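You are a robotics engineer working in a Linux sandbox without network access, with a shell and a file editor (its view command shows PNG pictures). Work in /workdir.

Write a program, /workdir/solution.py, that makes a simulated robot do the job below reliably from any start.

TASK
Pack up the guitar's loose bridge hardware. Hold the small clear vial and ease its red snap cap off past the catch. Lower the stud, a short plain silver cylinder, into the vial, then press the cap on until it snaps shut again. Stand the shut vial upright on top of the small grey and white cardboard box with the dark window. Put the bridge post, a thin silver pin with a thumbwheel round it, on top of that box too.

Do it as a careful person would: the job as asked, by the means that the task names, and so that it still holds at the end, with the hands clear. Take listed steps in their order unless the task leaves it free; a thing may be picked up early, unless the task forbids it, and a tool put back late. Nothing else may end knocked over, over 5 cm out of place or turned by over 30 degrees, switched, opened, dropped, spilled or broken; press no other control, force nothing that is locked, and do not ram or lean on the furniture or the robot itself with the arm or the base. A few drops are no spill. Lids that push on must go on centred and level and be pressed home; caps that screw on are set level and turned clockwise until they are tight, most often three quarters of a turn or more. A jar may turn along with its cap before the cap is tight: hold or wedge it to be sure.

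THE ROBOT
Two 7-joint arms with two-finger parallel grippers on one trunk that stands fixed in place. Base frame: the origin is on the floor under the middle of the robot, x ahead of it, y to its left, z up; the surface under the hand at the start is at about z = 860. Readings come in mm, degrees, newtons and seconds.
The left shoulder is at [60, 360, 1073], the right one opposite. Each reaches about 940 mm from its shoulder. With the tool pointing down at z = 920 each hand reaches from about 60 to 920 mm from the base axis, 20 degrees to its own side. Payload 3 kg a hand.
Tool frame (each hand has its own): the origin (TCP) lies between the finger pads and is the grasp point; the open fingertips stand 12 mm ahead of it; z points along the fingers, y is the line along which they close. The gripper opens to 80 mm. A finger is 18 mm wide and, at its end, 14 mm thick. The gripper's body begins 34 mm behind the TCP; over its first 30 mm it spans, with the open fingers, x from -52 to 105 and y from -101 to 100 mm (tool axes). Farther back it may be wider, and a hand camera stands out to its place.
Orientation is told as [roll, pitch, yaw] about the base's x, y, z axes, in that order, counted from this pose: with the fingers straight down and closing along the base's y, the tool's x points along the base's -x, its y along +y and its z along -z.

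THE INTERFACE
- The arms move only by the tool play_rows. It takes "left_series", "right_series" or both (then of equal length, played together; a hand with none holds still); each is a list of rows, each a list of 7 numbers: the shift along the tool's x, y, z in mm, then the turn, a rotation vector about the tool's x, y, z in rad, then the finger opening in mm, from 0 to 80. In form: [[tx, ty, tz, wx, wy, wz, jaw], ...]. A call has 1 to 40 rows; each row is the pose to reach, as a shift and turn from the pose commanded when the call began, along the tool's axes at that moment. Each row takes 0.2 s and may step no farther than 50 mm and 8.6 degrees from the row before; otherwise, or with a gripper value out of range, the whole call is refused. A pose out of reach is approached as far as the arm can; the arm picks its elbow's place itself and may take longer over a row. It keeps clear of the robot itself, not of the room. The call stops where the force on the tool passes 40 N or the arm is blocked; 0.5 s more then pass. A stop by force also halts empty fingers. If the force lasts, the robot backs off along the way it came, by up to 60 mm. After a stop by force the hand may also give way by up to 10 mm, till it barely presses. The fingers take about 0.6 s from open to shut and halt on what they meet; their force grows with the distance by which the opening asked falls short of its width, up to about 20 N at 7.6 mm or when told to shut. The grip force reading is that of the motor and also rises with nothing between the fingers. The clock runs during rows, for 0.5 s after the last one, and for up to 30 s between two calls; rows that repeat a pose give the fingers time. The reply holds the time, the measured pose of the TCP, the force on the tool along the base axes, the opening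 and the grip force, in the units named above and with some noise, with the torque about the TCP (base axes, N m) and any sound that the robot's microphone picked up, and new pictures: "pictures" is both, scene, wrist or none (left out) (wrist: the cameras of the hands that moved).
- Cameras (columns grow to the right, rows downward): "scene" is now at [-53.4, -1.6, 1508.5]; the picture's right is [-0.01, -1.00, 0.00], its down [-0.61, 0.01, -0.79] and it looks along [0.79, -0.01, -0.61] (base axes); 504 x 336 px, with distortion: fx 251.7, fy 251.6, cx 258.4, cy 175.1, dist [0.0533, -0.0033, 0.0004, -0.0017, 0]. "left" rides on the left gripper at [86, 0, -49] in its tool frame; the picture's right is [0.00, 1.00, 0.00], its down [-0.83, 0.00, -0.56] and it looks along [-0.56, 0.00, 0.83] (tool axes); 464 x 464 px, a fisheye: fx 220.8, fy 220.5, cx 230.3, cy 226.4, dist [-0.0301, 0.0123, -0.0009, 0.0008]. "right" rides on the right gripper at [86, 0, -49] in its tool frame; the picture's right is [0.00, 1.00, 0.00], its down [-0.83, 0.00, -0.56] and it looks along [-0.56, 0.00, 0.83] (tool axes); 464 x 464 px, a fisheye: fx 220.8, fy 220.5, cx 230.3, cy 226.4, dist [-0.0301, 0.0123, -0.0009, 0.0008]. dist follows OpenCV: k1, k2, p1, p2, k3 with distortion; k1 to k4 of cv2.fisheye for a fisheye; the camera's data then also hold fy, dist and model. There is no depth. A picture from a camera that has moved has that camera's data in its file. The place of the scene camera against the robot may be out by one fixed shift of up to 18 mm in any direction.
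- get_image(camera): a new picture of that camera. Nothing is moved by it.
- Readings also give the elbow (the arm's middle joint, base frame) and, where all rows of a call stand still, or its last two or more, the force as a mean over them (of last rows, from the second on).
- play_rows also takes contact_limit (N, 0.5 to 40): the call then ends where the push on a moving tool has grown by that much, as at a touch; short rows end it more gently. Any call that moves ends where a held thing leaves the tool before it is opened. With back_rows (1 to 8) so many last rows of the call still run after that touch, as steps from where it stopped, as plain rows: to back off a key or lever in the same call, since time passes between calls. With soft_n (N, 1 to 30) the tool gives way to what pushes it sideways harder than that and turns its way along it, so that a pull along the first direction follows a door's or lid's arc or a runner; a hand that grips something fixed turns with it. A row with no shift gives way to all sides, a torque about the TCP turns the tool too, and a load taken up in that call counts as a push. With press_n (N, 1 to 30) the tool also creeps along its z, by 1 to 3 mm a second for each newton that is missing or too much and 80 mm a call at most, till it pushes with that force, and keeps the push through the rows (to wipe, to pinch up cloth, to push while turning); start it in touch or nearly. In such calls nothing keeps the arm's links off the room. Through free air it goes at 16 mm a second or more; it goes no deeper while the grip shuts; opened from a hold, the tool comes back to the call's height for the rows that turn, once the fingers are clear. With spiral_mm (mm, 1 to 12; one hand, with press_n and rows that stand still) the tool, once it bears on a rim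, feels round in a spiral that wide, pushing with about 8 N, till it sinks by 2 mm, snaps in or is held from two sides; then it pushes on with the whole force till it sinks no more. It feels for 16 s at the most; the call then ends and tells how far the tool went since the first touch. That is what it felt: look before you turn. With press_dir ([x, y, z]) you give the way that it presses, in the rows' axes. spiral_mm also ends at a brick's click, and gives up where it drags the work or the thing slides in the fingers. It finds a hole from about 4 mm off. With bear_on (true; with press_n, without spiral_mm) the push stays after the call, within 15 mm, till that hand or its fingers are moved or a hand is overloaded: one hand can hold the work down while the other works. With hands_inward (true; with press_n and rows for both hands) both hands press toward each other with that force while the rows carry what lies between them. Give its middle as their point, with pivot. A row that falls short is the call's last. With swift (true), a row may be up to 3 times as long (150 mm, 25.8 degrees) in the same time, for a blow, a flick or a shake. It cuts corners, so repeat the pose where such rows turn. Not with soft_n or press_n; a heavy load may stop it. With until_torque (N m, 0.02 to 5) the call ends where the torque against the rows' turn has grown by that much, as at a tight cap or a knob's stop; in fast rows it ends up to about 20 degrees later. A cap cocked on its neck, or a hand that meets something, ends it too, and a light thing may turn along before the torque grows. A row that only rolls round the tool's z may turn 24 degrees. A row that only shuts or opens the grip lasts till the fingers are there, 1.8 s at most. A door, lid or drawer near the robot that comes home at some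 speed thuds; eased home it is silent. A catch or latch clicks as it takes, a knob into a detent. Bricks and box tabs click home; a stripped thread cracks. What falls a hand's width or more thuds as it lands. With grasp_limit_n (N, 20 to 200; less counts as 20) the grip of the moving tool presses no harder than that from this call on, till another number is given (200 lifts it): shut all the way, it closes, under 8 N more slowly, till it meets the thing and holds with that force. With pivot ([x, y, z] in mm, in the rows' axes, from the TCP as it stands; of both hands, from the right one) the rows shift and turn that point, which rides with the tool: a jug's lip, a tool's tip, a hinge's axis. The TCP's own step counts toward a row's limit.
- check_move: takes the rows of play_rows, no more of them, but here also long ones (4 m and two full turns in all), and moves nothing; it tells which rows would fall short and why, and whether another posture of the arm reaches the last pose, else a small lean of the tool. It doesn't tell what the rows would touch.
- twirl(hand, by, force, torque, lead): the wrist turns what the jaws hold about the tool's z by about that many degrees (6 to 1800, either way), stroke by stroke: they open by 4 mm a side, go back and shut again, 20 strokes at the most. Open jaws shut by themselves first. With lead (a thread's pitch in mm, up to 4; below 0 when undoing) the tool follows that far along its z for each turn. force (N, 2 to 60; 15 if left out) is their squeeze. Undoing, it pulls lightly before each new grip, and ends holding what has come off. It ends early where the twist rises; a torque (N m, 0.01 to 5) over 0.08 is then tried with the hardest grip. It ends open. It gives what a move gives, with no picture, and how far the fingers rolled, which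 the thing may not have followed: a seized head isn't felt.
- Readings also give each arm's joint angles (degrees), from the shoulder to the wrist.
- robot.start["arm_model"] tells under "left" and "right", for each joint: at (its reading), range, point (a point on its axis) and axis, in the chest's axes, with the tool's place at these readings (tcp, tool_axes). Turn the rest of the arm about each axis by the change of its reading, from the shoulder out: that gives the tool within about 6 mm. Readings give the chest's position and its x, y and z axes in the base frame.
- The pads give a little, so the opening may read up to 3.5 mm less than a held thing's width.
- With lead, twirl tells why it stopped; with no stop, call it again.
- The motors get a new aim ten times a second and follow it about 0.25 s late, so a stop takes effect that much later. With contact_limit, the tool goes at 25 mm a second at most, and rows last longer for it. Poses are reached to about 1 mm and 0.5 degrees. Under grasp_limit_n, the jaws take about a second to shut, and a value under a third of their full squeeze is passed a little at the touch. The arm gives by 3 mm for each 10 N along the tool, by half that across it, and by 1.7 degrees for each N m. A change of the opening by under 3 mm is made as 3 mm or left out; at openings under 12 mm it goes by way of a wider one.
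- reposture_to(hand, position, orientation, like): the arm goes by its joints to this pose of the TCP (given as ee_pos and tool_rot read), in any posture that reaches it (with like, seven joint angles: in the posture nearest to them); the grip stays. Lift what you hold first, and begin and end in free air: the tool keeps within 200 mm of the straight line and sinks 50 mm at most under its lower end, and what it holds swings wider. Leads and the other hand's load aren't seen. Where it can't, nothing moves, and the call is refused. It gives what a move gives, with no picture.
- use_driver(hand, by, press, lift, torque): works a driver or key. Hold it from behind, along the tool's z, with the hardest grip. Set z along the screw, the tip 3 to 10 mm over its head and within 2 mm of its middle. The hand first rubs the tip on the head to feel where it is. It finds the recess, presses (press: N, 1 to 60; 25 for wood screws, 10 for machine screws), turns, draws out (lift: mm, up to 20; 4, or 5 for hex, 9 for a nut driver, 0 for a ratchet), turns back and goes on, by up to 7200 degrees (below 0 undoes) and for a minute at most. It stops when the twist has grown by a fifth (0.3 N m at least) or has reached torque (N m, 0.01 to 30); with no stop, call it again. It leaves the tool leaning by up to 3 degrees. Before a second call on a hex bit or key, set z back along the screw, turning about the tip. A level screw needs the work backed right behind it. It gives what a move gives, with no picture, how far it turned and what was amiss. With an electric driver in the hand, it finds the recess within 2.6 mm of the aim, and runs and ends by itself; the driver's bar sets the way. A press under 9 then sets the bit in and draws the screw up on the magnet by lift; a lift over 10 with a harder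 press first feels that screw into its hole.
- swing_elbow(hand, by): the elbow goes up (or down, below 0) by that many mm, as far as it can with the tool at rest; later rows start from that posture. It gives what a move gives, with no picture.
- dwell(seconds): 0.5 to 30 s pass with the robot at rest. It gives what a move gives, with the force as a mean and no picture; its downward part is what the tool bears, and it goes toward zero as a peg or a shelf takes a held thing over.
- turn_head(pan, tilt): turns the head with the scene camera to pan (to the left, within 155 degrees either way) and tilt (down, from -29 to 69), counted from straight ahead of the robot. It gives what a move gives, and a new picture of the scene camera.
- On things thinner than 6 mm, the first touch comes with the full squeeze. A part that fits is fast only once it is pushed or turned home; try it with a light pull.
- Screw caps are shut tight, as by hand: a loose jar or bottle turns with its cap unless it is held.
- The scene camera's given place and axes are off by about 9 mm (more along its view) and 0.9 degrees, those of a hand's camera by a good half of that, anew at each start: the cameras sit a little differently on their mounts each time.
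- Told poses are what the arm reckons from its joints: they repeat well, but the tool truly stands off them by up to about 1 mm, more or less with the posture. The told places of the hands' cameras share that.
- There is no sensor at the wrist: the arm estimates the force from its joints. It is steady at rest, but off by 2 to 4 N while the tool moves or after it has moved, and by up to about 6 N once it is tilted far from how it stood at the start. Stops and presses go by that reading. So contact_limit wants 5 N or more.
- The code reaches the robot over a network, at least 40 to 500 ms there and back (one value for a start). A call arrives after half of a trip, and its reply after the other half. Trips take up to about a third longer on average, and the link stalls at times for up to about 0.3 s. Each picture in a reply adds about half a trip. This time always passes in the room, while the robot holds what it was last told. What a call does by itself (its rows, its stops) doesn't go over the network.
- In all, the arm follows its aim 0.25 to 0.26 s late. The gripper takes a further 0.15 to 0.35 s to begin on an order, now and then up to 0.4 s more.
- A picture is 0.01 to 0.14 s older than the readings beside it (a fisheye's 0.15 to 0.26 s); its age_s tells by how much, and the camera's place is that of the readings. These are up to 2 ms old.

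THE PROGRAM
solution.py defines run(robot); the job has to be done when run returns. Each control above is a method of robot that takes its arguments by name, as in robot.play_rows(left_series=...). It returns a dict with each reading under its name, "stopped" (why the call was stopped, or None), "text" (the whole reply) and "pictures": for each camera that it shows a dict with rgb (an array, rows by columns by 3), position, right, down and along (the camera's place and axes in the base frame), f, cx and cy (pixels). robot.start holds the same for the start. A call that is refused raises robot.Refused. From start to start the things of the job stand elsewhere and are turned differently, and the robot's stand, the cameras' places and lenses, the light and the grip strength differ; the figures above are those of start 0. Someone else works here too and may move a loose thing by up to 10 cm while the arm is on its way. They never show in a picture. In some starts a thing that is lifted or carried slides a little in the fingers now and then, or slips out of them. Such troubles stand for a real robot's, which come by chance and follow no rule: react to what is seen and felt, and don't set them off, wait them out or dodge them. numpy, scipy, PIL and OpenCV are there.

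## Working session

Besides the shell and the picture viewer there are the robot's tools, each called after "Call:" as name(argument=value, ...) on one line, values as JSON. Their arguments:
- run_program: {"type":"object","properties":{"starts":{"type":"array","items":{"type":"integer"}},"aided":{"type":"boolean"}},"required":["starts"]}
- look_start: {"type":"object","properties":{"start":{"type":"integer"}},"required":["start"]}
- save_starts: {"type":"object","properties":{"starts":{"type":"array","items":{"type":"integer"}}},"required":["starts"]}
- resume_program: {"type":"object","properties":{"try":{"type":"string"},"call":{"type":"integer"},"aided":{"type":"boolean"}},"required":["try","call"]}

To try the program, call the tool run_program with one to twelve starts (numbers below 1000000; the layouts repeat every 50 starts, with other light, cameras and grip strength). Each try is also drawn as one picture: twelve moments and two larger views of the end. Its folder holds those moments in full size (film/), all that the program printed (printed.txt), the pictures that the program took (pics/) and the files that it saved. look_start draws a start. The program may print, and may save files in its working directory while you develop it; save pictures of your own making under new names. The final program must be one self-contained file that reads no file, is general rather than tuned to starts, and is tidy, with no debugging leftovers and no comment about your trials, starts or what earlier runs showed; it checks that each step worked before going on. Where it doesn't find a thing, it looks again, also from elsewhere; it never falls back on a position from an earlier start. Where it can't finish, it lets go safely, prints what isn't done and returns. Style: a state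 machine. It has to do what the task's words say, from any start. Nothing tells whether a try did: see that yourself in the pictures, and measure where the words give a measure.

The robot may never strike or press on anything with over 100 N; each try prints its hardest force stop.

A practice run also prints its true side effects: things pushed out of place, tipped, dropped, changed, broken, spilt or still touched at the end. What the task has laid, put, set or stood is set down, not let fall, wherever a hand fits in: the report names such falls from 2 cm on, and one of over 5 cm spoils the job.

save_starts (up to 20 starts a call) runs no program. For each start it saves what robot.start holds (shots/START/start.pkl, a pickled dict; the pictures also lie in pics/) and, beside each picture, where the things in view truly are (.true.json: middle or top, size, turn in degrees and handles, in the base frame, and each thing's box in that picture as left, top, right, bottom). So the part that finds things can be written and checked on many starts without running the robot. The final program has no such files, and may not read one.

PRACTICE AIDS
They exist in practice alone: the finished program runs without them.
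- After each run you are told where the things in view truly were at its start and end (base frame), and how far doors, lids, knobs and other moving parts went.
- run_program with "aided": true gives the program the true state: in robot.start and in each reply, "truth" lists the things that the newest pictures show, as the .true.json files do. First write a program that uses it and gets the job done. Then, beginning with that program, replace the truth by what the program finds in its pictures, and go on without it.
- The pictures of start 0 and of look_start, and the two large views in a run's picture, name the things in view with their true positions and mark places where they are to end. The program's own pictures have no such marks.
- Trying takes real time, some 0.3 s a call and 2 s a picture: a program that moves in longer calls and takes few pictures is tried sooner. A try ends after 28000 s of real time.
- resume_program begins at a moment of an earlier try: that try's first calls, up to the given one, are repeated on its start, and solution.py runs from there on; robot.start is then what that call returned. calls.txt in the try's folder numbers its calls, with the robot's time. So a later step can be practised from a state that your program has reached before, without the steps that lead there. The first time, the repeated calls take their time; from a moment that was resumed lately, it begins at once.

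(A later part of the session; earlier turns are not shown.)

```bash
cd /workdir; mkdir -p dev; cat > dev/lay.py <<'E'
import json,pickle,sys,os
def truth(s):
    T={}
    for c in ['scene','left','right']:
        for t in json.load(open(f'/workdir/shots/{s}/pics/000_{c}.true.json'))['things']:
            T.setdefault(t['name'],dict(t)).setdefault('boxes',{})
            if 'box' in t: T[t['name']]['boxes'][c]=t['box']
    return T
def start(s): return pickle.load(open(f'/workdir/shots/{s}/start.pkl','rb'))
if __name__=='__main__':
  for s in sorted(int(x) for x in os.listdir('/workdir/shots')):
    T=truth(s); st=start(s)
    print(s, st['left_ee_pos'], st['right_ee_pos'], st['chest position'], st['head pan, tilt'])
    for n in ['fret wire vial','red vial cap','tailpiece stud','bridge post','bridge box','unfinished guitar body']:
        t=T.get(n)
        if t: print('    ',n[:14].ljust(14),t['centre'],t['size'],t['yaw'],t['tilt'],t['foot_top_z'],list(t['boxes']))
        else: print('    ',n,'none')
E
python3 dev/lay.py
```

```text
0 [545.9, 222.6, 1197.5] [590.3, -222.0, 1195.2] [-0.1, 0.0, 1073.0] [-0.8, 37.9]
     fret wire vial [500.0, 100.0, 878.0] [25.0, 23.0, 36.0] -90.0 0 [860.0, 895.0] ['scene', 'left', 'right']
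     red vial cap   [500.0, 100.0, 902.0] [25.0, 23.0, 12.0] -90.0 0 [896.0, 908.0] ['scene', 'left', 'right']
     tailpiece stud [797.0, -210.0, 868.0] [14.0, 14.0, 16.0] -90.0 0 [860.0, 876.0] ['left', 'right']
     bridge post    [601.0, 375.0, 867.0] [21.0, 15.0, 15.0] 117.0 5 [858.0, 876.0] ['left', 'right']
     bridge box     [748.0, -262.0, 876.0] [126.0, 60.0, 33.0] -68.0 0 [860.0, 893.0] ['scene', 'left', 'right']
     unfinished gui [548.0, -340.0, 899.0] [424.0, 318.0, 48.0] -95.0 0 [875.0, 923.0] ['scene', 'left', 'right']
1 [544.7, 239.0, 1152.0] [613.2, -273.1, 1210.3] [0.1, 0.0, 1073.0] [3.1, 37.0]
     fret wire vial [550.0, 150.0, 878.0] [25.0, 23.0, 36.0] -90.0 0 [860.0, 895.0] ['scene', 'left', 'right']
     red vial cap   [550.0, 150.0, 902.0] [25.0, 23.0, 12.0] -90.0 0 [896.0, 908.0] ['scene', 'left', 'right']
     tailpiece stud [847.0, -160.0, 868.0] [14.0, 14.0, 16.0] -90.0 0 [860.0, 876.0] ['left', 'right']
     bridge post    [432.0, 259.0, 867.0] [21.0, 15.0, 15.0] 150.0 5 [858.0, 876.0] ['left', 'right']
     bridge box     [798.0, -212.0, 876.0] [126.0, 60.0, 33.0] -68.0 0 [860.0, 893.0] ['scene', 'left', 'right']
     unfinished gui [598.0, -290.0, 899.0] [424.0, 318.0, 48.0] -95.0 0 [875.0, 923.0] ['scene', 'left', 'right']
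2 [506.0, 211.0, 1211.5] [524.4, -187.4, 1162.7] [-0.2, 0.1, 1073.0] [11.2, 33.7]
     fret wire vial [500.0, 100.0, 878.0] [25.0, 23.0, 36.0] -90.0 0 [860.0, 895.0] ['scene', 'left', 'right']
     red vial cap   [500.0, 100.0, 902.0] [25.0, 23.0, 12.0] -90.0 0 [896.0, 908.0] ['scene', 'left', 'right']
     tailpiece stud [797.0, -210.0, 868.0] [14.0, 14.0, 16.0] -90.0 0 [860.0, 876.0] ['left', 'right']
     bridge post    [457.0, 403.0, 867.0] [21.0, 15.0, 15.0] -20.0 5 [858.0, 876.0] ['scene', 'left', 'right']
     bridge box     [748.0, -262.0, 876.0] [126.0, 60.0, 33.0] -68.0 0 [860.0, 893.0] ['scene', 'left', 'right']
     unfinished gui [548.0, -340.0, 899.0] [424.0, 318.0, 48.0] -95.0 0 [875.0, 923.0] ['scene', 'left', 'right']
3 [562.6, 233.0, 1178.4] [472.6, -293.1, 1200.2] [0.1, 0.1, 1073.1] [-0.9, 45.5]
     fret wire vial [500.0, 100.0, 878.0] [25.0, 23.0, 36.0] -90.0 0 [860.0, 895.0] ['left', 'right']
     red vial cap   [500.0, 100.0, 902.0] [25.0, 23.0, 12.0] -90.0 0 [896.0, 908.0] ['scene', 'left', 'right']
     tailpiece stud [797.0, -210.0, 868.0] [14.0, 14.0, 16.0] -90.0 0 [860.0, 876.0] ['left']
     bridge post    [409.0, 160.0, 867.0] [21.0, 15.0, 15.0] 121.0 5 [858.0, 876.0] ['left', 'right']
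     bridge box     [748.0, -262.0, 876.0] [126.0, 60.0, 33.0] -68.0 0 [860.0, 893.0] ['scene', 'left', 'right']
     unfinished gui [548.0, -340.0, 899.0] [424.0, 318.0, 48.0] -95.0 0 [875.0, 923.0] ['scene', 'left', 'right']
4 [474.9, 203.6, 1151.3] [492.3, -204.4, 1157.9] [-0.0, -0.1, 1073.0] [0.9, 34.9]
     fret wire vial [500.0, 100.0, 878.0] [25.0, 23.0, 36.0] -90.0 0 [860.0, 895.0] ['left', 'right']
     red vial cap   [500.0, 100.0, 902.0] [25.0, 23.0, 12.0] -90.0 0 [896.0, 908.0] ['scene', 'left', 'right']
     tailpiece stud [797.0, -210.0, 868.0] [14.0, 14.0, 16.0] -90.0 0 [860.0, 876.0] ['left', 'right']
     bridge post    [537.0, 123.0, 867.0] [21.0, 15.0, 15.0] 122.0 5 [858.0, 876.0] ['left', 'right']
     bridge box     [748.0, -262.0, 876.0] [126.0, 60.0, 33.0] -68.0 0 [860.0, 893.0] ['scene', 'left', 'right']
     unfinished gui [548.0, -340.0, 899.0] [424.0, 318.0, 48.0] -95.0 0 [875.0, 923.0] ['scene', 'left', 'right']
5 [576.0, 186.6, 1153.1] [443.1, -305.7, 1191.0] [0.1, 0.1, 1072.9] [-18.3, 45.5]
     fret wire vial [500.0, 50.0, 878.0] [25.0, 23.0, 36.0] -90.0 0 [860.0, 895.0] ['scene', 'left', 'right']
     red vial cap   [500.0, 50.0, 902.0] [25.0, 23.0, 12.0] -90.0 0 [896.0, 908.0] ['scene', 'left', 'right']
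     tailpiece stud [797.0, -260.0, 868.0] [14.0, 14.0, 16.0] -90.0 0 [860.0, 876.0] ['left']
     bridge post    [373.0, 117.0, 867.0] [21.0, 15.0, 15.0] -47.0 5 [858.0, 876.0] ['scene', 'left', 'right']
     bridge box     [748.0, -312.0, 876.0] [126.0, 60.0, 33.0] -68.0 0 [860.0, 893.0] ['scene', 'left', 'right']
     unfinished gui [548.0, -390.0, 899.0] [424.0, 318.0, 48.0] -95.0 0 [875.0, 923.0] ['scene', 'left', 'right']
6 [627.7, 200.5, 1187.9] [541.0, -187.9, 1158.5] [0.1, 0.1, 1073.1] [-5.7, 36.7]
     fret wire vial [500.0, 100.0, 878.0] [25.0, 23.0, 36.0] -90.0 0 [860.0, 895.0] ['left', 'right']
     red vial cap   [500.0, 100.0, 902.0] [25.0, 23.0, 12.0] -90.0 0 [896.0, 908.0] ['scene', 'left', 'right']
     tailpiece stud [797.0, -210.0, 868.0] [14.0, 14.0, 16.0] -90.0 0 [860.0, 876.0] ['left', 'right']
     bridge post    [433.0, 407.0, 867.0] [21.0, 15.0, 15.0] 81.0 5 [858.0, 876.0] ['left', 'right']
     bridge box     [748.0, -262.0, 876.0] [126.0, 60.0, 33.0] -68.0 0 [860.0, 893.0] ['scene', 'left', 'right']
     unfinished gui [548.0, -340.0, 899.0] [424.0, 318.0, 48.0] -95.0 0 [875.0, 923.0] ['scene', 'left', 'right']
7 [529.4, 152.3, 1114.6] [620.6, -319.3, 1196.0] [-0.1, 0.1, 1072.9] [-13.2, 36.9]
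     fret wire vial [500.0, 100.0, 878.0] [25.0, 23.0, 36.0] -90.0 0 [860.0, 895.0] ['left', 'right']
     red vial cap   [500.0, 100.0, 902.0] [25.0, 23.0, 12.0] -90.0 0 [896.0, 908.0] ['scene', 'left', 'right']
     tailpiece stud [797.0, -210.0, 868.0] [14.0, 14.0, 16.0] -90.0 0 [860.0, 876.0] ['left', 'right']
     bridge post    [505.0, 236.0, 867.0] [21.0, 15.0, 15.0] 14.0 5 [858.0, 876.0] ['left', 'right']
     bridge box     [748.0, -262.0, 876.0] [126.0, 60.0, 33.0] -68.0 0 [860.0, 893.0] ['scene', 'left', 'right']
     unfinished gui [548.0, -340.0, 899.0] [424.0, 318.0, 48.0] -95.0 0 [875.0, 923.0] ['scene', 'left', 'right']
8 [651.5, 176.8, 1195.3] [486.3, -242.5, 1131.5] [0.2, 0.0, 1072.9] [2.3, 47.5]
     fret wire vial [500.0, 50.0, 878.0] [25.0, 23.0, 36.0] -90.0 0 [860.0, 895.0] ['scene', 'left', 'right']
     red vial cap   [500.0, 50.0, 902.0] [25.0, 23.0, 12.0] -90.0 0 [896.0, 908.0] ['scene', 'left', 'right']
     tailpiece stud [797.0, -260.0, 868.0] [14.0, 14.0, 16.0] -90.0 0 [860.0, 876.0] ['left', 'right']
     bridge post    [462.0, 355.0, 867.0] [21.0, 15.0, 15.0] -48.0 5 [858.0, 876.0] ['left', 'right']
     bridge box     [748.0, -312.0, 876.0] [126.0, 60.0, 33.0] -68.0 0 [860.0, 893.0] ['scene', 'left', 'right']
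     unfinished gui [548.0, -390.0, 899.0] [424.0, 318.0, 48.0] -95.0 0 [875.0, 923.0] ['scene', 'left', 'right']
9 [511.7, 186.0, 1176.4] [565.0, -282.4, 1116.5] [-0.1, 0.1, 1073.1] [0.5, 53.0]
     fret wire vial [500.0, 50.0, 878.0] [25.0, 23.0, 36.0] -90.0 0 [860.0, 895.0] ['left', 'right']
     red vial cap   [500.0, 50.0, 902.0] [25.0, 23.0, 12.0] -90.0 0 [896.0, 908.0] ['scene', 'left', 'right']
     tailpiece stud [797.0, -260.0, 868.0] [14.0, 14.0, 16.0] -90.0 0 [860.0, 876.0] ['left', 'right']
     bridge post    [410.0, 231.0, 867.0] [21.0, 15.0, 15.0] -42.0 5 [858.0, 876.0] ['left']
     bridge box     [748.0, -312.0, 876.0] [126.0, 60.0, 33.0] -68.0 0 [860.0, 893.0] ['scene', 'left', 'right']
     unfinished gui [548.0, -390.0, 899.0] [424.0, 318.0, 48.0] -95.0 0 [875.0, 923.0] ['scene', 'left', 'right']
10 [614.1, 322.6, 1156.6] [562.5, -208.3, 1143.7] [-0.0, 0.1, 1073.0] [3.5, 44.8]
     fret wire vial [500.0, 100.0, 878.0] [25.0, 23.0, 36.0] -90.0 0 [860.0, 895.0] ['left', 'right']
     red vial cap   [500.0, 100.0, 902.0] [25.0, 23.0, 12.0] -90.0 0 [896.0, 908.0] ['scene', 'left', 'right']
     tailpiece stud [797.0, -210.0, 868.0] [14.0, 14.0, 16.0] -90.0 0 [860.0, 876.0] ['left', 'right']
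     bridge post    [597.0, 447.0, 867.0] [21.0, 15.0, 15.0] 63.0 5 [858.0, 876.0] ['left', 'right']
     bridge box     [748.0, -262.0, 876.0] [126.0, 60.0, 33.0] -68.0 0 [860.0, 893.0] ['scene', 'left', 'right']
     unfinished gui [548.0, -340.0, 899.0] [424.0, 318.0, 48.0] -95.0 0 [875.0, 923.0] ['scene', 'left', 'right']
11 [589.9, 257.6, 1158.9] [569.1, -260.6, 1150.5] [0.1, 0.1, 1073.0] [-5.1, 49.9]
     fret wire vial [450.0, 50.0, 878.0] [25.0, 23.0, 36.0] -90.0 0 [860.0, 895.0] ['left', 'right']
     red vial cap none
     tailpiece stud [747.0, -260.0, 868.0] [14.0, 14.0, 16.0] -90.0 0 [860.0, 876.0] ['left', 'right']
     bridge post    [542.0, 405.0, 867.0] [21.0, 15.0, 15.0] 174.0 5 [858.0, 876.0] ['left']
     bridge box     [698.0, -312.0, 876.0] [126.0, 60.0, 33.0] -68.0 0 [860.0, 893.0] ['scene', 'left', 'right']
     unfinished gui [498.0, -390.0, 899.0] [424.0, 318.0, 48.0] -95.0 0 [875.0, 923.0] ['scene', 'left', 'right']
12 [529.9, 100.0, 1125.0] [511.1, -347.0, 1158.7] [-0.0, -0.1, 1073.1] [-3.5, 49.1]
     fret wire vial [450.0, 50.0, 878.0] [25.0, 23.0, 36.0] -90.0 0 [860.0, 895.0] ['scene', 'right']
     red vial cap   [450.0, 50.0, 902.0] [25.0, 23.0, 12.0] -90.0 0 [896.0, 908.0] ['scene', 'left', 'right']
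     tailpiece stud [747.0, -260.0, 868.0] [14.0, 14.0, 16.0] -90.0 0 [860.0, 876.0] ['left', 'right']
     bridge post    [467.0, 199.0, 867.0] [21.0, 15.0, 15.0] -12.0 5 [858.0, 876.0] ['scene', 'left', 'right']
     bridge box     [698.0, -312.0, 876.0] [126.0, 60.0, 33.0] -68.0 0 [860.0, 893.0] ['scene', 'left', 'right']
     unfinished gui [498.0, -390.0, 899.0] [424.0, 318.0, 48.0] -95.0 0 [875.0, 923.0] ['scene', 'left', 'right']
13 [559.1, 149.1, 1155.3] [598.4, -359.5, 1153.2] [0.1, 0.2, 1073.0] [-12.1, 36.8]
     fret wire vial [450.0, 50.0, 878.0] [25.0, 23.0, 36.0] -90.0 0 [860.0, 895.0] ['left', 'right']
     red vial cap   [450.0, 50.0, 902.0] [25.0, 23.0, 12.0] -90.0 0 [896.0, 908.0] ['scene', 'left', 'right']
     tailpiece stud [747.0, -260.0, 868.0] [14.0, 14.0, 16.0] -90.0 0 [860.0, 876.0] ['left', 'right']
     bridge post    [431.0, 99.0, 867.0] [21.0, 15.0, 15.0] 94.0 5 [858.0, 876.0] ['left', 'right']
     bridge box     [698.0, -312.0, 876.0] [126.0, 60.0, 33.0] -68.0 0 [860.0, 893.0] ['scene', 'left', 'right']
     unfinished gui [498.0, -390.0, 899.0] [424.0, 318.0, 48.0] -95.0 0 [875.0, 923.0] ['scene', 'left', 'right']
14 [575.8, 337.3, 1147.6] [559.4, -177.3, 1180.9] [-0.0, -0.1, 1073.0] [2.1, 37.7]
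     fret wire vial [500.0, 150.0, 878.0] [25.0, 23.0, 36.0] -90.0 0 [860.0, 895.0] ['scene', 'left', 'right']
     red vial cap   [500.0, 150.0, 902.0] [25.0, 23.0, 12.0] -90.0 0 [896.0, 908.0] ['scene', 'left', 'right']
     tailpiece stud [797.0, -160.0, 868.0] [14.0, 14.0, 16.0] -90.0 0 [860.0, 876.0] ['left', 'right']
     bridge post    [583.0, 304.0, 867.0] [21.0, 15.0, 15.0] 42.0 5 [858.0, 876.0] ['left', 'right']
     bridge box     [748.0, -212.0, 876.0] [126.0, 60.0, 33.0] -68.0 0 [860.0, 893.0] ['scene', 'left', 'right']
     unfinished gui [548.0, -290.0, 899.0] [424.0, 318.0, 48.0] -95.0 0 [875.0, 923.0] ['scene', 'left', 'right']
15 [632.6, 288.5, 1142.2] [577.0, -318.7, 1203.3] [0.1, 0.2, 1073.0] [4.7, 31.6]
     fret wire vial [550.0, 100.0, 878.0] [25.0, 23.0, 36.0] -90.0 0 [860.0, 895.0] ['left', 'right']
     red vial cap   [550.0, 100.0, 902.0] [25.0, 23.0, 12.0] -90.0 0 [896.0, 908.0] ['scene', 'left', 'right']
     tailpiece stud [847.0, -210.0, 868.0] [14.0, 14.0, 16.0] -90.0 0 [860.0, 876.0] ['left']
     bridge post    [629.0, 139.0, 867.0] [21.0, 15.0, 15.0] 158.0 5 [858.0, 876.0] ['left', 'right']
     bridge box     [798.0, -262.0, 876.0] [126.0, 60.0, 33.0] -68.0 0 [860.0, 893.0] ['scene', 'left', 'right']
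     unfinished gui [598.0, -340.0, 899.0] [424.0, 318.0, 48.0] -95.0 0 [875.0, 923.0] ['scene', 'left', 'right']
16 [509.9, 218.3, 1110.3] [494.6, -254.5, 1137.2] [-0.1, -0.1, 1073.0] [-8.6, 46.3]
     fret wire vial [500.0, 100.0, 878.0] [25.0, 23.0, 36.0] -90.0 0 [860.0, 895.0] ['scene', 'left', 'right']
     red vial cap   [500.0, 100.0, 902.0] [25.0, 23.0, 12.0] -90.0 0 [896.0, 908.0] ['scene', 'left', 'right']
     tailpiece stud [797.0, -210.0, 868.0] [14.0, 14.0, 16.0] -90.0 0 [860.0, 876.0] ['left']
     bridge post    [397.0, 292.0, 867.0] [21.0, 15.0, 15.0] -147.0 5 [858.0, 876.0] ['scene', 'left', 'right']
     bridge box     [748.0, -262.0, 876.0] [126.0, 60.0, 33.0] -68.0 0 [860.0, 893.0] ['scene', 'left', 'right']
     unfinished gui [548.0, -340.0, 899.0] [424.0, 318.0, 48.0] -95.0 0 [875.0, 923.0] ['scene', 'left', 'right']
17 [543.0, 201.4, 1146.6] [506.5, -294.9, 1199.7] [0.1, -0.0, 1072.8] [7.0, 32.5]
     fret wire vial [500.0, 100.0, 878.0] [25.0, 23.0, 36.0] -90.0 0 [860.0, 895.0] ['left', 'right']
     red vial cap   [500.0, 100.0, 902.0] [25.0, 23.0, 12.0] -90.0 0 [896.0, 908.0] ['scene', 'left', 'right']
     tailpiece stud [797.0, -210.0, 868.0] [14.0, 14.0, 16.0] -90.0 0 [860.0, 876.0] ['left']
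     bridge post    [460.0, 171.0, 867.0] [21.0, 15.0, 15.0] -49.0 5 [858.0, 876.0] ['left', 'right']
     bridge box     [748.0, -262.0, 876.0] [126.0, 60.0, 33.0] -68.0 0 [860.0, 893.0] ['scene', 'left', 'right']
     unfinished gui [548.0, -340.0, 899.0] [424.0, 318.0, 48.0] -95.0 0 [875.0, 923.0] ['scene', 'left', 'right']
18 [594.9, 136.6, 1161.8] [563.9, -330.3, 1153.1] [-0.2, 0.0, 1073.0] [-7.2, 48.1]
     fret wire vial [500.0, 100.0, 878.0] [25.0, 23.0, 36.0] -90.0 0 [860.0, 895.0] ['scene', 'right']
     red vial cap   [500.0, 100.0, 902.0] [25.0, 23.0, 12.0] -90.0 0 [896.0, 908.0] ['scene', 'left', 'right']
     tailpiece stud [797.0, -210.0, 868.0] [14.0, 14.0, 16.0] -90.0 0 [860.0, 876.0] ['left', 'right']
     bridge post    [573.0, 106.0, 867.0] [21.0, 15.0, 15.0] 31.0 5 [858.0, 876.0] ['left', 'right']
     bridge box     [748.0, -262.0, 876.0] [126.0, 60.0, 33.0] -68.0 0 [860.0, 893.0] ['scene', 'left', 'right']
     unfinished gui [548.0, -340.0, 899.0] [424.0, 318.0, 48.0] -95.0 0 [875.0, 923.0] ['scene', 'left', 'right']
19 [557.8, 215.0, 1125.8] [576.8, -222.4, 1171.1] [0.1, 0.2, 1073.0] [2.5, 36.2]
     fret wire vial [550.0, 150.0, 878.0] [25.0, 23.0, 36.0] -90.0 0 [860.0, 895.0] ['left', 'right']
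     red vial cap   [550.0, 150.0, 902.0] [25.0, 23.0, 12.0] -90.0 0 [896.0, 908.0] ['scene', 'left', 'right']
     tailpiece stud [847.0, -160.0, 868.0] [14.0, 14.0, 16.0] -90.0 0 [860.0, 876.0] ['left', 'right']
     bridge post    [672.0, 339.0, 867.0] [21.0, 15.0, 15.0] -43.0 5 [858.0, 876.0] ['left', 'right']
     bridge box     [798.0, -212.0, 876.0] [126.0, 60.0, 33.0] -68.0 0 [860.0, 893.0] ['scene', 'left', 'right']
     unfinished gui [598.0, -290.0, 899.0] [424.0, 318.0, 48.0] -95.0 0 [875.0, 923.0] ['scene', 'left', 'right']
20 [616.7, 281.6, 1194.4] [651.8, -167.7, 1160.5] [-0.1, -0.0, 1072.9] [11.2, 35.8]
     fret wire vial [500.0, 150.0, 878.0] [25.0, 23.0, 36.0] -90.0 0 [860.0, 895.0] ['scene', 'left', 'right']
     red vial cap   [500.0, 150.0, 902.0] [25.0, 23.0, 12.0] -90.0 0 [896.0, 908.0] ['scene', 'left', 'right']
     tailpiece stud [797.0, -160.0, 868.0] [14.0, 14.0, 16.0] -90.0 0 [860.0, 876.0] ['left', 'right']
     bridge post    [528.0, 465.0, 867.0] [21.0, 15.0, 15.0] -131.0 5 [858.0, 876.0] ['left']
     bridge box     [748.0, -212.0, 876.0] [126.0, 60.0, 33.0] -68.0 0 [860.0, 893.0] ['scene', 'left', 'right']
     unfinished gui [548.0, -290.0, 899.0] [424.0, 318.0, 48.0] -95.0 0 [875.0, 923.0] ['scene', 'left', 'right']
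21 [619.4, 269.4, 1119.1] [542.7, -236.8, 1110.8] [-0.1, -0.1, 1072.9] [6.4, 32.6]
     fret wire vial [550.0, 100.0, 878.0] [25.0, 23.0, 36.0] -90.0 0 [860.0, 895.0] ['left', 'right']
     red vial cap   [550.0, 100.0, 902.0] [25.0, 23.0, 12.0] -90.0 0 [896.0, 908.0] ['scene', 'left', 'right']
     tailpiece stud [847.0, -210.0, 868.0] [14.0, 14.0, 16.0] -90.0 0 [860.0, 876.0] ['left']
     bridge post    [559.0, 302.0, 867.0] [21.0, 15.0, 15.0] -155.0 5 [858.0, 876.0] ['left', 'right']
     bridge box     [798.0, -262.0, 876.0] [126.0, 60.0, 33.0] -68.0 0 [860.0, 893.0] ['scene', 'left', 'right']
     unfinished gui [598.0, -340.0, 899.0] [424.0, 318.0, 48.0] -95.0 0 [875.0, 923.0] ['scene', 'left', 'right']
22 [561.9, 157.8, 1176.2] [547.1, -231.7, 1214.5] [-0.0, 0.2, 1073.0] [0.0, 38.6]
     fret wire vial [400.0, 100.0, 878.0] [25.0, 23.0, 36.0] -90.0 0 [860.0, 895.0] ['scene', 'left', 'right']
     red vial cap   [400.0, 100.0, 902.0] [25.0, 23.0, 12.0] -90.0 0 [896.0, 908.0] ['scene', 'left', 'right']
     tailpiece stud [697.0, -210.0, 868.0] [14.0, 14.0, 16.0] -90.0 0 [860.0, 876.0] ['left', 'right']
     bridge post    [396.0, 228.0, 867.0] [21.0, 15.0, 15.0] 121.0 5 [858.0, 876.0] ['left', 'right']
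     bridge box     [648.0, -262.0, 876.0] [126.0, 60.0, 33.0] -68.0 0 [860.0, 893.0] ['scene', 'left', 'right']
     unfinished gui [448.0, -340.0, 899.0] [424.0, 318.0, 48.0] -95.0 0 [875.0, 923.0] ['scene', 'left', 'right']
23 [581.0, 323.0, 1194.3] [629.3, -212.9, 1138.7] [-0.0, 0.1, 1072.9] [17.8, 51.1]
     fret wire vial [500.0, 150.0, 878.0] [25.0, 23.0, 36.0] -90.0 0 [860.0, 895.0] ['scene', 'left', 'right']
     red vial cap   [500.0, 150.0, 902.0] [25.0, 23.0, 12.0] -90.0 0 [896.0, 908.0] ['scene', 'left', 'right']
     tailpiece stud [797.0, -160.0, 868.0] [14.0, 14.0, 16.0] -90.0 0 [860.0, 876.0] ['left', 'right']
     bridge post    [483.0, 433.0, 867.0] [21.0, 15.0, 15.0] -69.0 5 [858.0, 876.0] ['left']
     bridge box     [748.0, -212.0, 876.0] [126.0, 60.0, 33.0] -68.0 0 [860.0, 893.0] ['scene', 'left', 'right']
     unfinished gui [548.0, -290.0, 899.0] [424.0, 318.0, 48.0] -95.0 0 [875.0, 923.0] ['scene', 'left', 'right']
24 [619.4, 249.3, 1212.7] [553.1, -168.7, 1211.5] [0.1, -0.3, 1073.0] [-12.5, 37.0]
     fret wire vial [500.0, 150.0, 878.0] [25.0, 23.0, 36.0] -90.0 0 [860.0, 895.0] ['scene', 'left', 'right']
     red vial cap   [500.0, 150.0, 902.0] [25.0, 23.0, 12.0] -90.0 0 [896.0, 908.0] ['scene', 'left', 'right']
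     tailpiece stud [797.0, -160.0, 868.0] [14.0, 14.0, 16.0] -90.0 0 [860.0, 876.0] ['left']
     bridge post    [537.0, 233.0, 867.0] [21.0, 15.0, 15.0] -75.0 5 [858.0, 876.0] ['left', 'right']
     bridge box     [748.0, -212.0, 876.0] [126.0, 60.0, 33.0] -68.0 0 [860.0, 893.0] ['scene', 'left', 'right']
     unfinished gui [548.0, -290.0, 899.0] [424.0, 318.0, 48.0] -95.0 0 [875.0, 923.0] ['scene', 'left', 'right']
25 [511.7, 222.1, 1151.0] [535.6, -286.4, 1127.9] [-0.2, 0.0, 1073.0] [6.0, 36.1]
     fret wire vial [500.0, 100.0, 878.0] [25.0, 23.0, 36.0] -90.0 0 [860.0, 895.0] ['scene', 'left', 'right']
     red vial cap   [500.0, 100.0, 902.0] [25.0, 23.0, 12.0] -90.0 0 [896.0, 908.0] ['scene', 'left', 'right']
     tailpiece stud [797.0, -210.0, 868.0] [14.0, 14.0, 16.0] -90.0 0 [860.0, 876.0] ['left', 'right']
     bridge post    [450.0, 387.0, 867.0] [21.0, 15.0, 15.0] -156.0 5 [858.0, 876.0] ['left']
     bridge box     [748.0, -262.0, 876.0] [126.0, 60.0, 33.0] -68.0 0 [860.0, 893.0] ['scene', 'left', 'right']
     unfinished gui [548.0, -340.0, 899.0] [424.0, 318.0, 48.0] -95.0 0 [875.0, 923.0] ['scene', 'left', 'right']
26 [665.4, 191.1, 1202.0] [581.7, -332.8, 1201.0] [-0.1, -0.2, 1072.9] [-6.8, 46.3]
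     fret wire vial [500.0, 50.0, 878.0] [25.0, 23.0, 36.0] -90.0 0 [860.0, 895.0] ['scene', 'left', 'right']
     red vial cap   [500.0, 50.0, 902.0] [25.0, 23.0, 12.0] -90.0 0 [896.0, 908.0] ['scene', 'left', 'right']
     tailpiece stud [797.0, -260.0, 868.0] [14.0, 14.0, 16.0] -90.0 0 [860.0, 876.0] ['left', 'right']
     bridge post    [516.0, 177.0, 867.0] [21.0, 15.0, 15.0] 114.0 5 [858.0, 876.0] ['left', 'right']
     bridge box     [748.0, -312.0, 876.0] [126.0, 60.0, 33.0] -68.0 0 [860.0, 893.0] ['scene', 'left', 'right']
     unfinished gui [548.0, -390.0, 899.0] [424.0, 318.0, 48.0] -95.0 0 [875.0, 923.0] ['scene', 'left', 'right']
27 [647.6, 172.5, 1194.3] [592.8, -346.2, 1154.0] [-0.0, -0.0, 1073.0] [7.7, 54.9]
     fret wire vial [500.0, 50.0, 878.0] [25.0, 23.0, 36.0] -90.0 0 [860.0, 895.0] ['left', 'right']
     red vial cap   [500.0, 50.0, 902.0] [25.0, 23.0, 12.0] -90.0 0 [896.0, 908.0] ['scene', 'left', 'right']
     tailpiece stud [797.0, -260.0, 868.0] [14.0, 14.0, 16.0] -90.0 0 [860.0, 876.0] ['left', 'right']
     bridge post    [561.0, 307.0, 867.0] [21.0, 15.0, 15.0] 126.0 5 [858.0, 876.0] ['left', 'right']
     bridge box     [748.0, -312.0, 876.0] [126.0, 60.0, 33.0] -68.0 0 [860.0, 893.0] ['scene', 'left', 'right']
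     unfinished gui [548.0, -390.0, 899.0] [424.0, 318.0, 48.0] -95.0 0 [875.0, 923.0] ['scene', 'left', 'right']
28 [565.2, 216.6, 1158.4] [516.0, -206.9, 1162.0] [0.2, 0.2, 1072.9] [-4.2, 37.3]
     fret wire vial [550.0, 100.0, 878.0] [25.0, 23.0, 36.0] -90.0 0 [860.0, 895.0] ['scene', 'left', 'right']
     red vial cap   [550.0, 100.0, 902.0] [25.0, 23.0, 12.0] -90.0 0 [896.0, 908.0] ['scene', 'left', 'right']
     tailpiece stud [847.0, -210.0, 868.0] [14.0, 14.0, 16.0] -90.0 0 [860.0, 876.0] ['left']
     bridge post    [588.0, 205.0, 867.0] [21.0, 15.0, 15.0] 59.0 5 [858.0, 876.0] ['left', 'right']
     bridge box     [798.0, -262.0, 876.0] [126.0, 60.0, 33.0] -68.0 0 [860.0, 893.0] ['scene', 'left', 'right']
     unfinished gui [598.0, -340.0, 899.0] [424.0, 318.0, 48.0] -95.0 0 [875.0, 923.0] ['scene', 'left', 'right']
29 [597.4, 263.3, 1165.1] [643.2, -225.4, 1180.7] [0.0, -0.3, 1072.9] [8.8, 43.7]
     fret wire vial [450.0, 150.0, 878.0] [25.0, 23.0, 36.0] -90.0 0 [860.0, 895.0] ['scene', 'left', 'right']
     red vial cap   [450.0, 150.0, 902.0] [25.0, 23.0, 12.0] -90.0 0 [896.0, 908.0] ['scene', 'left', 'right']
     tailpiece stud [747.0, -160.0, 868.0] [14.0, 14.0, 16.0] -90.0 0 [860.0, 876.0] ['left', 'right']
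     bridge post    [535.0, 372.0, 867.0] [21.0, 15.0, 15.0] 42.0 5 [858.0, 876.0] ['left', 'right']
     bridge box     [698.0, -212.0, 876.0] [126.0, 60.0, 33.0] -68.0 0 [860.0, 893.0] ['scene', 'left', 'right']
     unfinished gui [498.0, -290.0, 899.0] [424.0, 318.0, 48.0] -95.0 0 [875.0, 923.0] ['scene', 'left', 'right']
```

```bash
cd /workdir; python3 -c "
from PIL import Image
for s in [0]:
  for c in ['scene','left','right']:
    im=Image.open(f'shots/{s}/pics/000_{c}.png'); im=im.resize((im.width*3 if c=='scene' else int(im.width*2.5),im.height*3 if c=='scene' else int(im.height*2.5)),Image.LANCZOS); im.save(f'dev/v_{c}.png')
"
```

```text
(no output)
```

View /workdir/dev/v_scene.png

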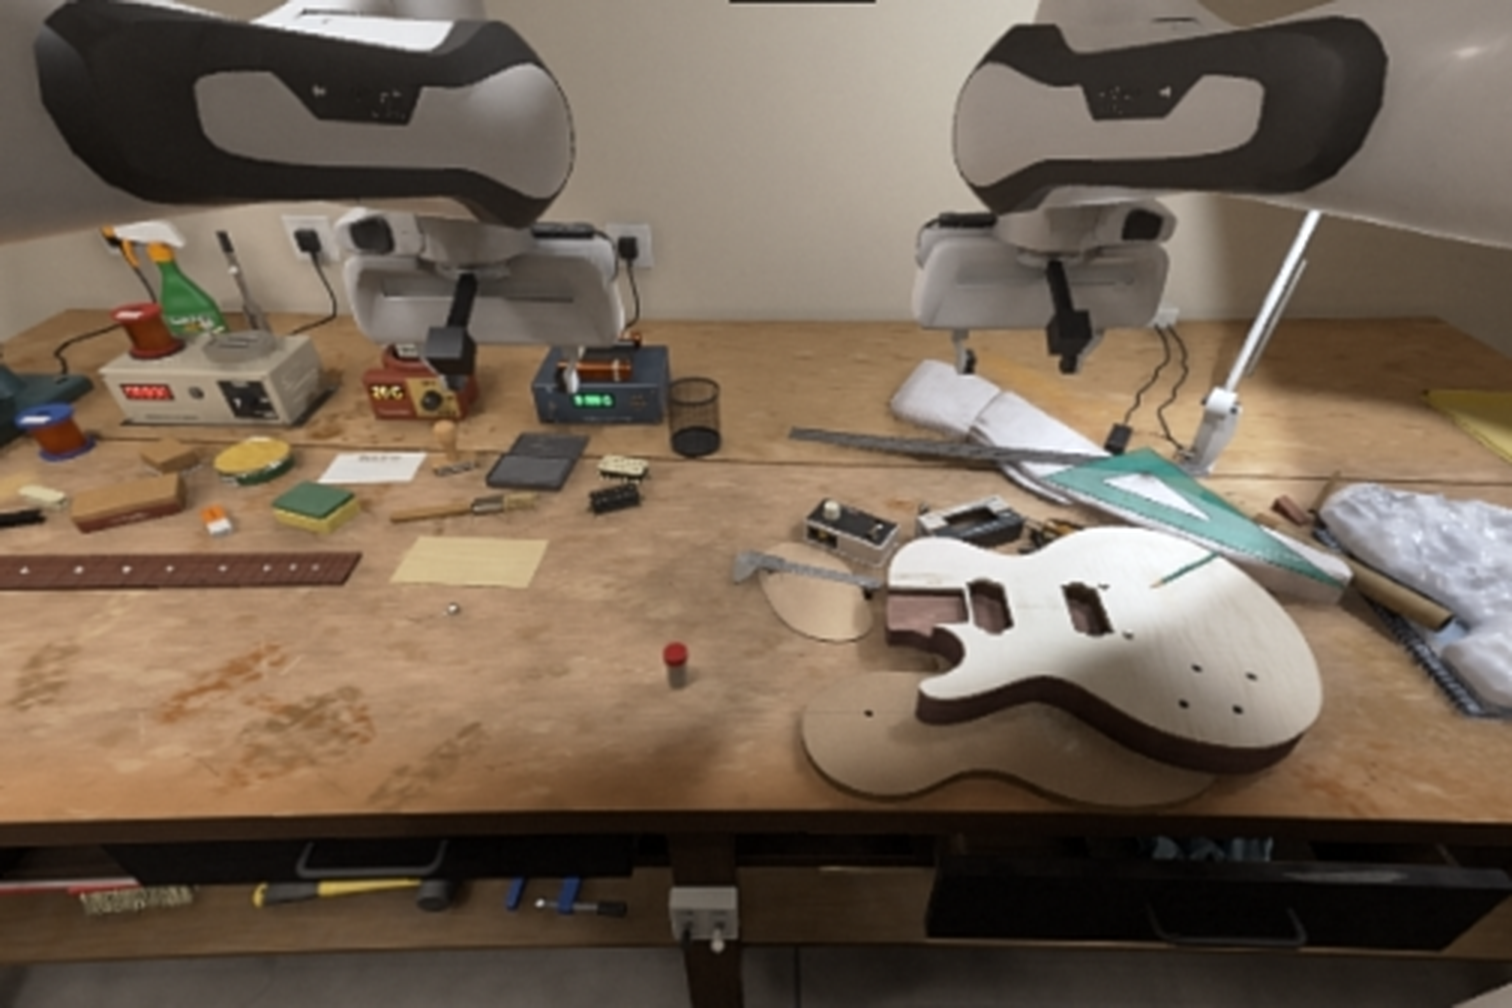

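View /workdir/dev/v_right.png

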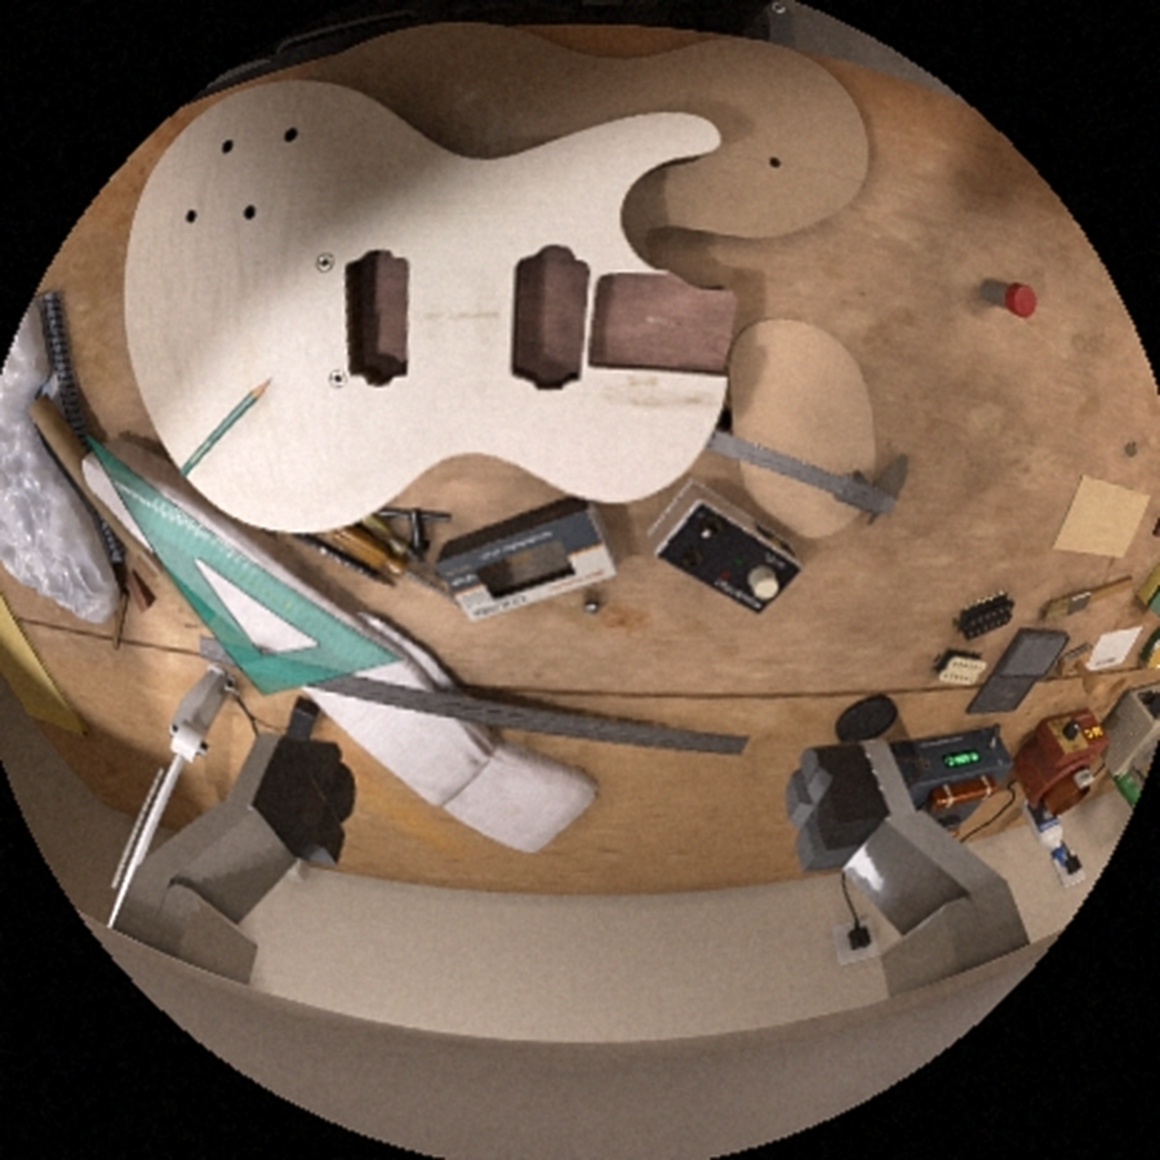

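View /workdir/dev/v_left.png

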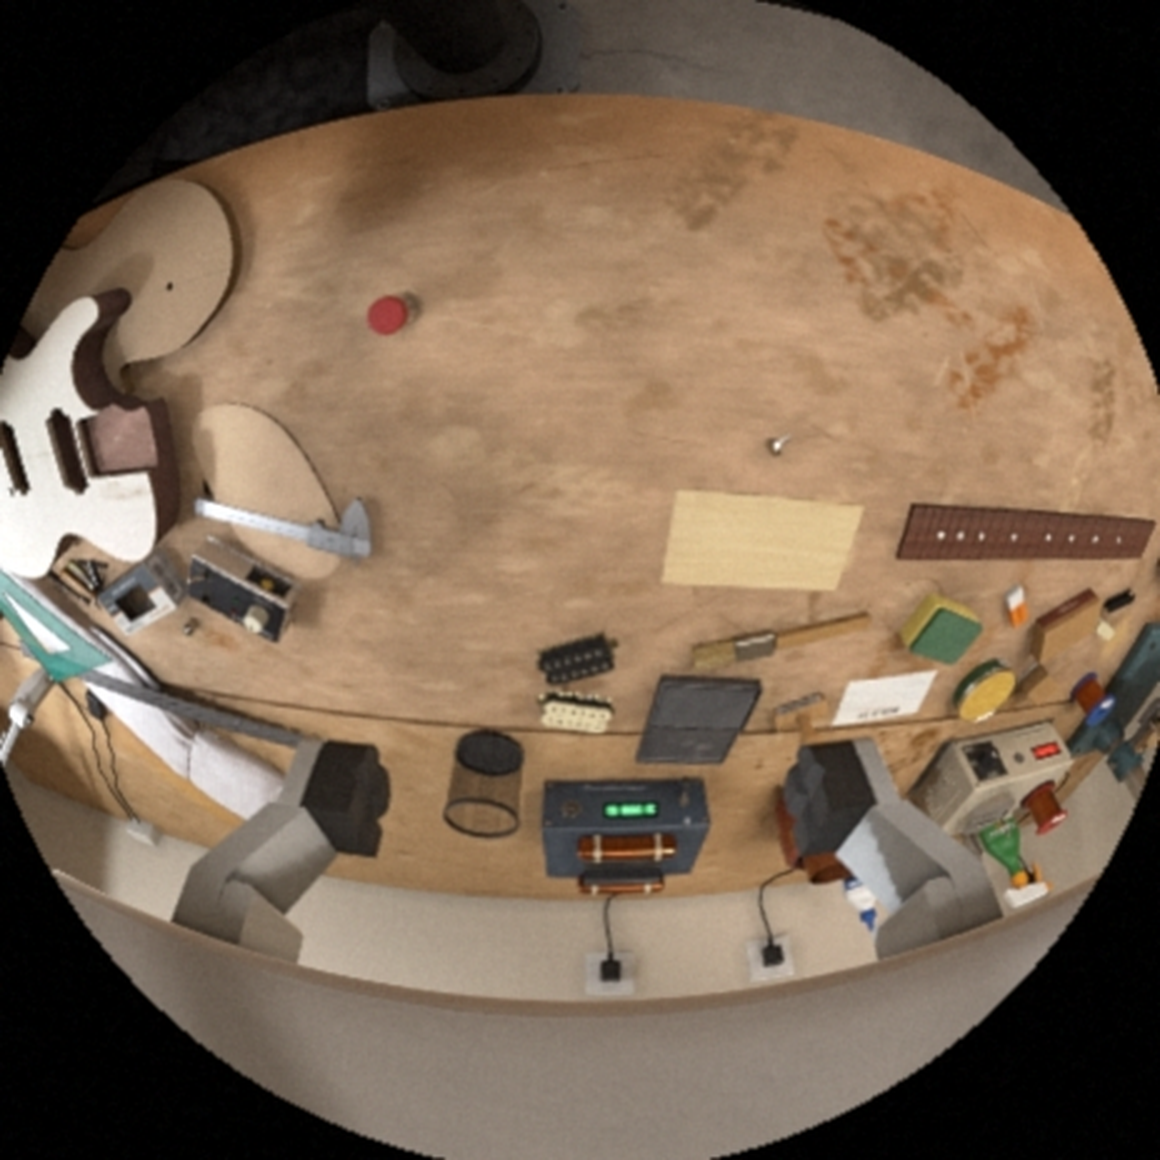

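```bash
cd /workdir; cat > dev/base.py <<'E'
import math, pickle
import numpy as np, cv2
from scipy.spatial.transform import Rotation as Rot
DOWN=np.diag([-1.,1.,-1.])
def rpy(r,p,y): return Rot.from_euler('xyz',[r,p,y],degrees=True).as_matrix()@DOWN
def to_rpy(R): return Rot.from_matrix(R@DOWN).as_euler('xyz',degrees=True)
def frame(z,x):
    z=np.array(z,float); z/=np.linalg.norm(z); x=np.array(x,float); x-=z*(x@z); x/=np.linalg.norm(x)
    return np.column_stack([x,np.cross(z,x),z])
class Arm:
    def __init__(s,bot,name):
        s.bot=bot; s.name=name; s.sync(); s.jaw=bot.last[name+'_finger_gap']
    def meas(s):
        r=s.bot.last; return np.array(r[s.name+'_ee_pos'],float), rpy(*r[s.name+'_tool_rot'])
    def sync(s): s.p,s.R=s.meas()
    def rows(s,p,R,jaw,step=40,turn=7,n=None):
        d=s.R.T@(np.array(p,float)-s.p); w=Rot.from_matrix(s.R.T@R).as_rotvec()
        if n is None: n=max(1,math.ceil(np.linalg.norm(d)/step),math.ceil(np.degrees(np.linalg.norm(w))/turn))
        return [[*(d*k/n),*(w*k/n),jaw] for k in range(1,n+1)]
    def move(s,p=None,R=None,jaw=None,step=40,turn=7,hold=1,quiet=False,**kw):
        p=s.p if p is None else np.array(p,float); R=s.R if R is None else R; jaw=s.jaw if jaw is None else jaw
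        while True:
            rows=s.rows(p,R,jaw,step,turn)
            last=len(rows)+hold<=40
            rows=rows+[rows[-1]]*hold if last else rows[:30]
            r=s.bot.call('play_rows',**{s.name+'_series':[[float(v) for v in x] for x in rows]},**kw)
            s.jaw=jaw
            e=rows[-1]; s.p=s.p+s.R@np.array(e[:3]); s.R=s.R@Rot.from_rotvec(e[3:6]).as_matrix()
            mp,mR=s.meas()
            if not quiet: print(s.name,'t',r['t'],'cmd',s.p.round(1),'err',(mp-s.p).round(1),np.degrees(Rot.from_matrix(mR@s.R.T).as_rotvec()).round(1),'F',r[s.name+'_wrist_force'],'T',r[s.name+'_torque'],'gap',r[s.name+'_finger_gap'],r[s.name+'_gripper_force'],'stop',r['stopped'],extra(r))
            if r['stopped'] or np.linalg.norm(mp-s.p)>12 or 'press_n' in kw or 'soft_n' in kw: s.sync(); return r
            if last: return r
    def check(s,p,R):
        return s.bot.robot.check_move(**{s.name+'_series':[[float(v) for v in x] for x in s.rows(p,R,s.jaw,n=1)]})
    def look(s,tag=None):
        r=s.bot.call('get_image',camera=s.name); pic=dict(r['pictures'][s.name]); pic['p'],pic['R']=s.meas(); pic['gap']=s.bot.last[s.name+'_finger_gap']; pic['truth']=r.get('truth'); pic['hand']=s.name
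        if tag: pickle.dump(pic,open(f'{tag}.pkl','wb'))
        return pic
KNOWN=('t:','left_','right_','chest','head pan')
def extra(r): return ' | '.join(l for l in r['text'].split('\n') if not l.startswith(KNOWN))
class Bot:
    def __init__(s,robot):
        s.robot=robot; s.last=dict(robot.start); s.T={}; s.note(robot.start); s.L=Arm(s,'left'); s.Rr=Arm(s,'right')
    def note(s,r):
        t=r.get('truth')
        if t:
            for x in (t['things'] if isinstance(t,dict) else t): s.T[x['name']]=x
    def call(s,f,**kw):
        r=getattr(s.robot,f)(**kw); s.last.update(r); s.note(r); return r
E
cat > solution.py <<'E'
import sys; sys.path.insert(0,'/workdir/dev')
from base import *
def run(robot):
    b=Bot(robot); L,R=b.L,b.Rr
    print(robot.start['truth'].__class__)
    c=lambda n:np.array(b.T[n]['centre'])
    r=R.move(c('tailpiece stud')+[0,0,130],rpy(0,0,0)); print(r['text']); print(r.keys())
    R.look('r_stud130')
    R.move(c('tailpiece stud')+[0,0,70],rpy(0,0,22),jaw=40); R.look('r_stud70')
    R.move(c('bridge box')+[30,0,110],rpy(0,0,22),jaw=80); R.look('r_box')
    R.move([600,-300,1150],rpy(0,0,0))
    L.move(c('red vial cap')+[0,0,60],rpy(0,0,0)); L.look('l_cap60')
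    L.move(c('red vial cap')+[0,0,5],rpy(0,0,0),jaw=50); L.look('l_cap5')
    L.move(c('red vial cap')+[0,0,60],rpy(0,0,0))
    L.move(c('bridge post')+[40,0,60],rpy(0,0,0),jaw=80); L.look('l_post60')
    L.move(c('bridge post')+[0,0,15],rpy(0,0,0),jaw=50); L.look('l_post15')
    L.move(c('bridge post')+[0,0,150],rpy(0,0,0),jaw=0,hold=5); L.look('l_shut')
    L.move([500,300,1050])
    for name,z,x in [('camdown -y',[0,-1,0],[0,0,-1]),('camup -y',[0,-1,0],[0,0,1]),('camdown diag',[.7,-.7,0],[0,0,-1]),('camup diag',[.7,-.7,0],[0,0,1]),('camdown +x',[1,0,0],[0,0,-1])]:
        print(name, L.check([520,60,1020],frame(z,x))['text'])
E
```

```text
(no output)
```

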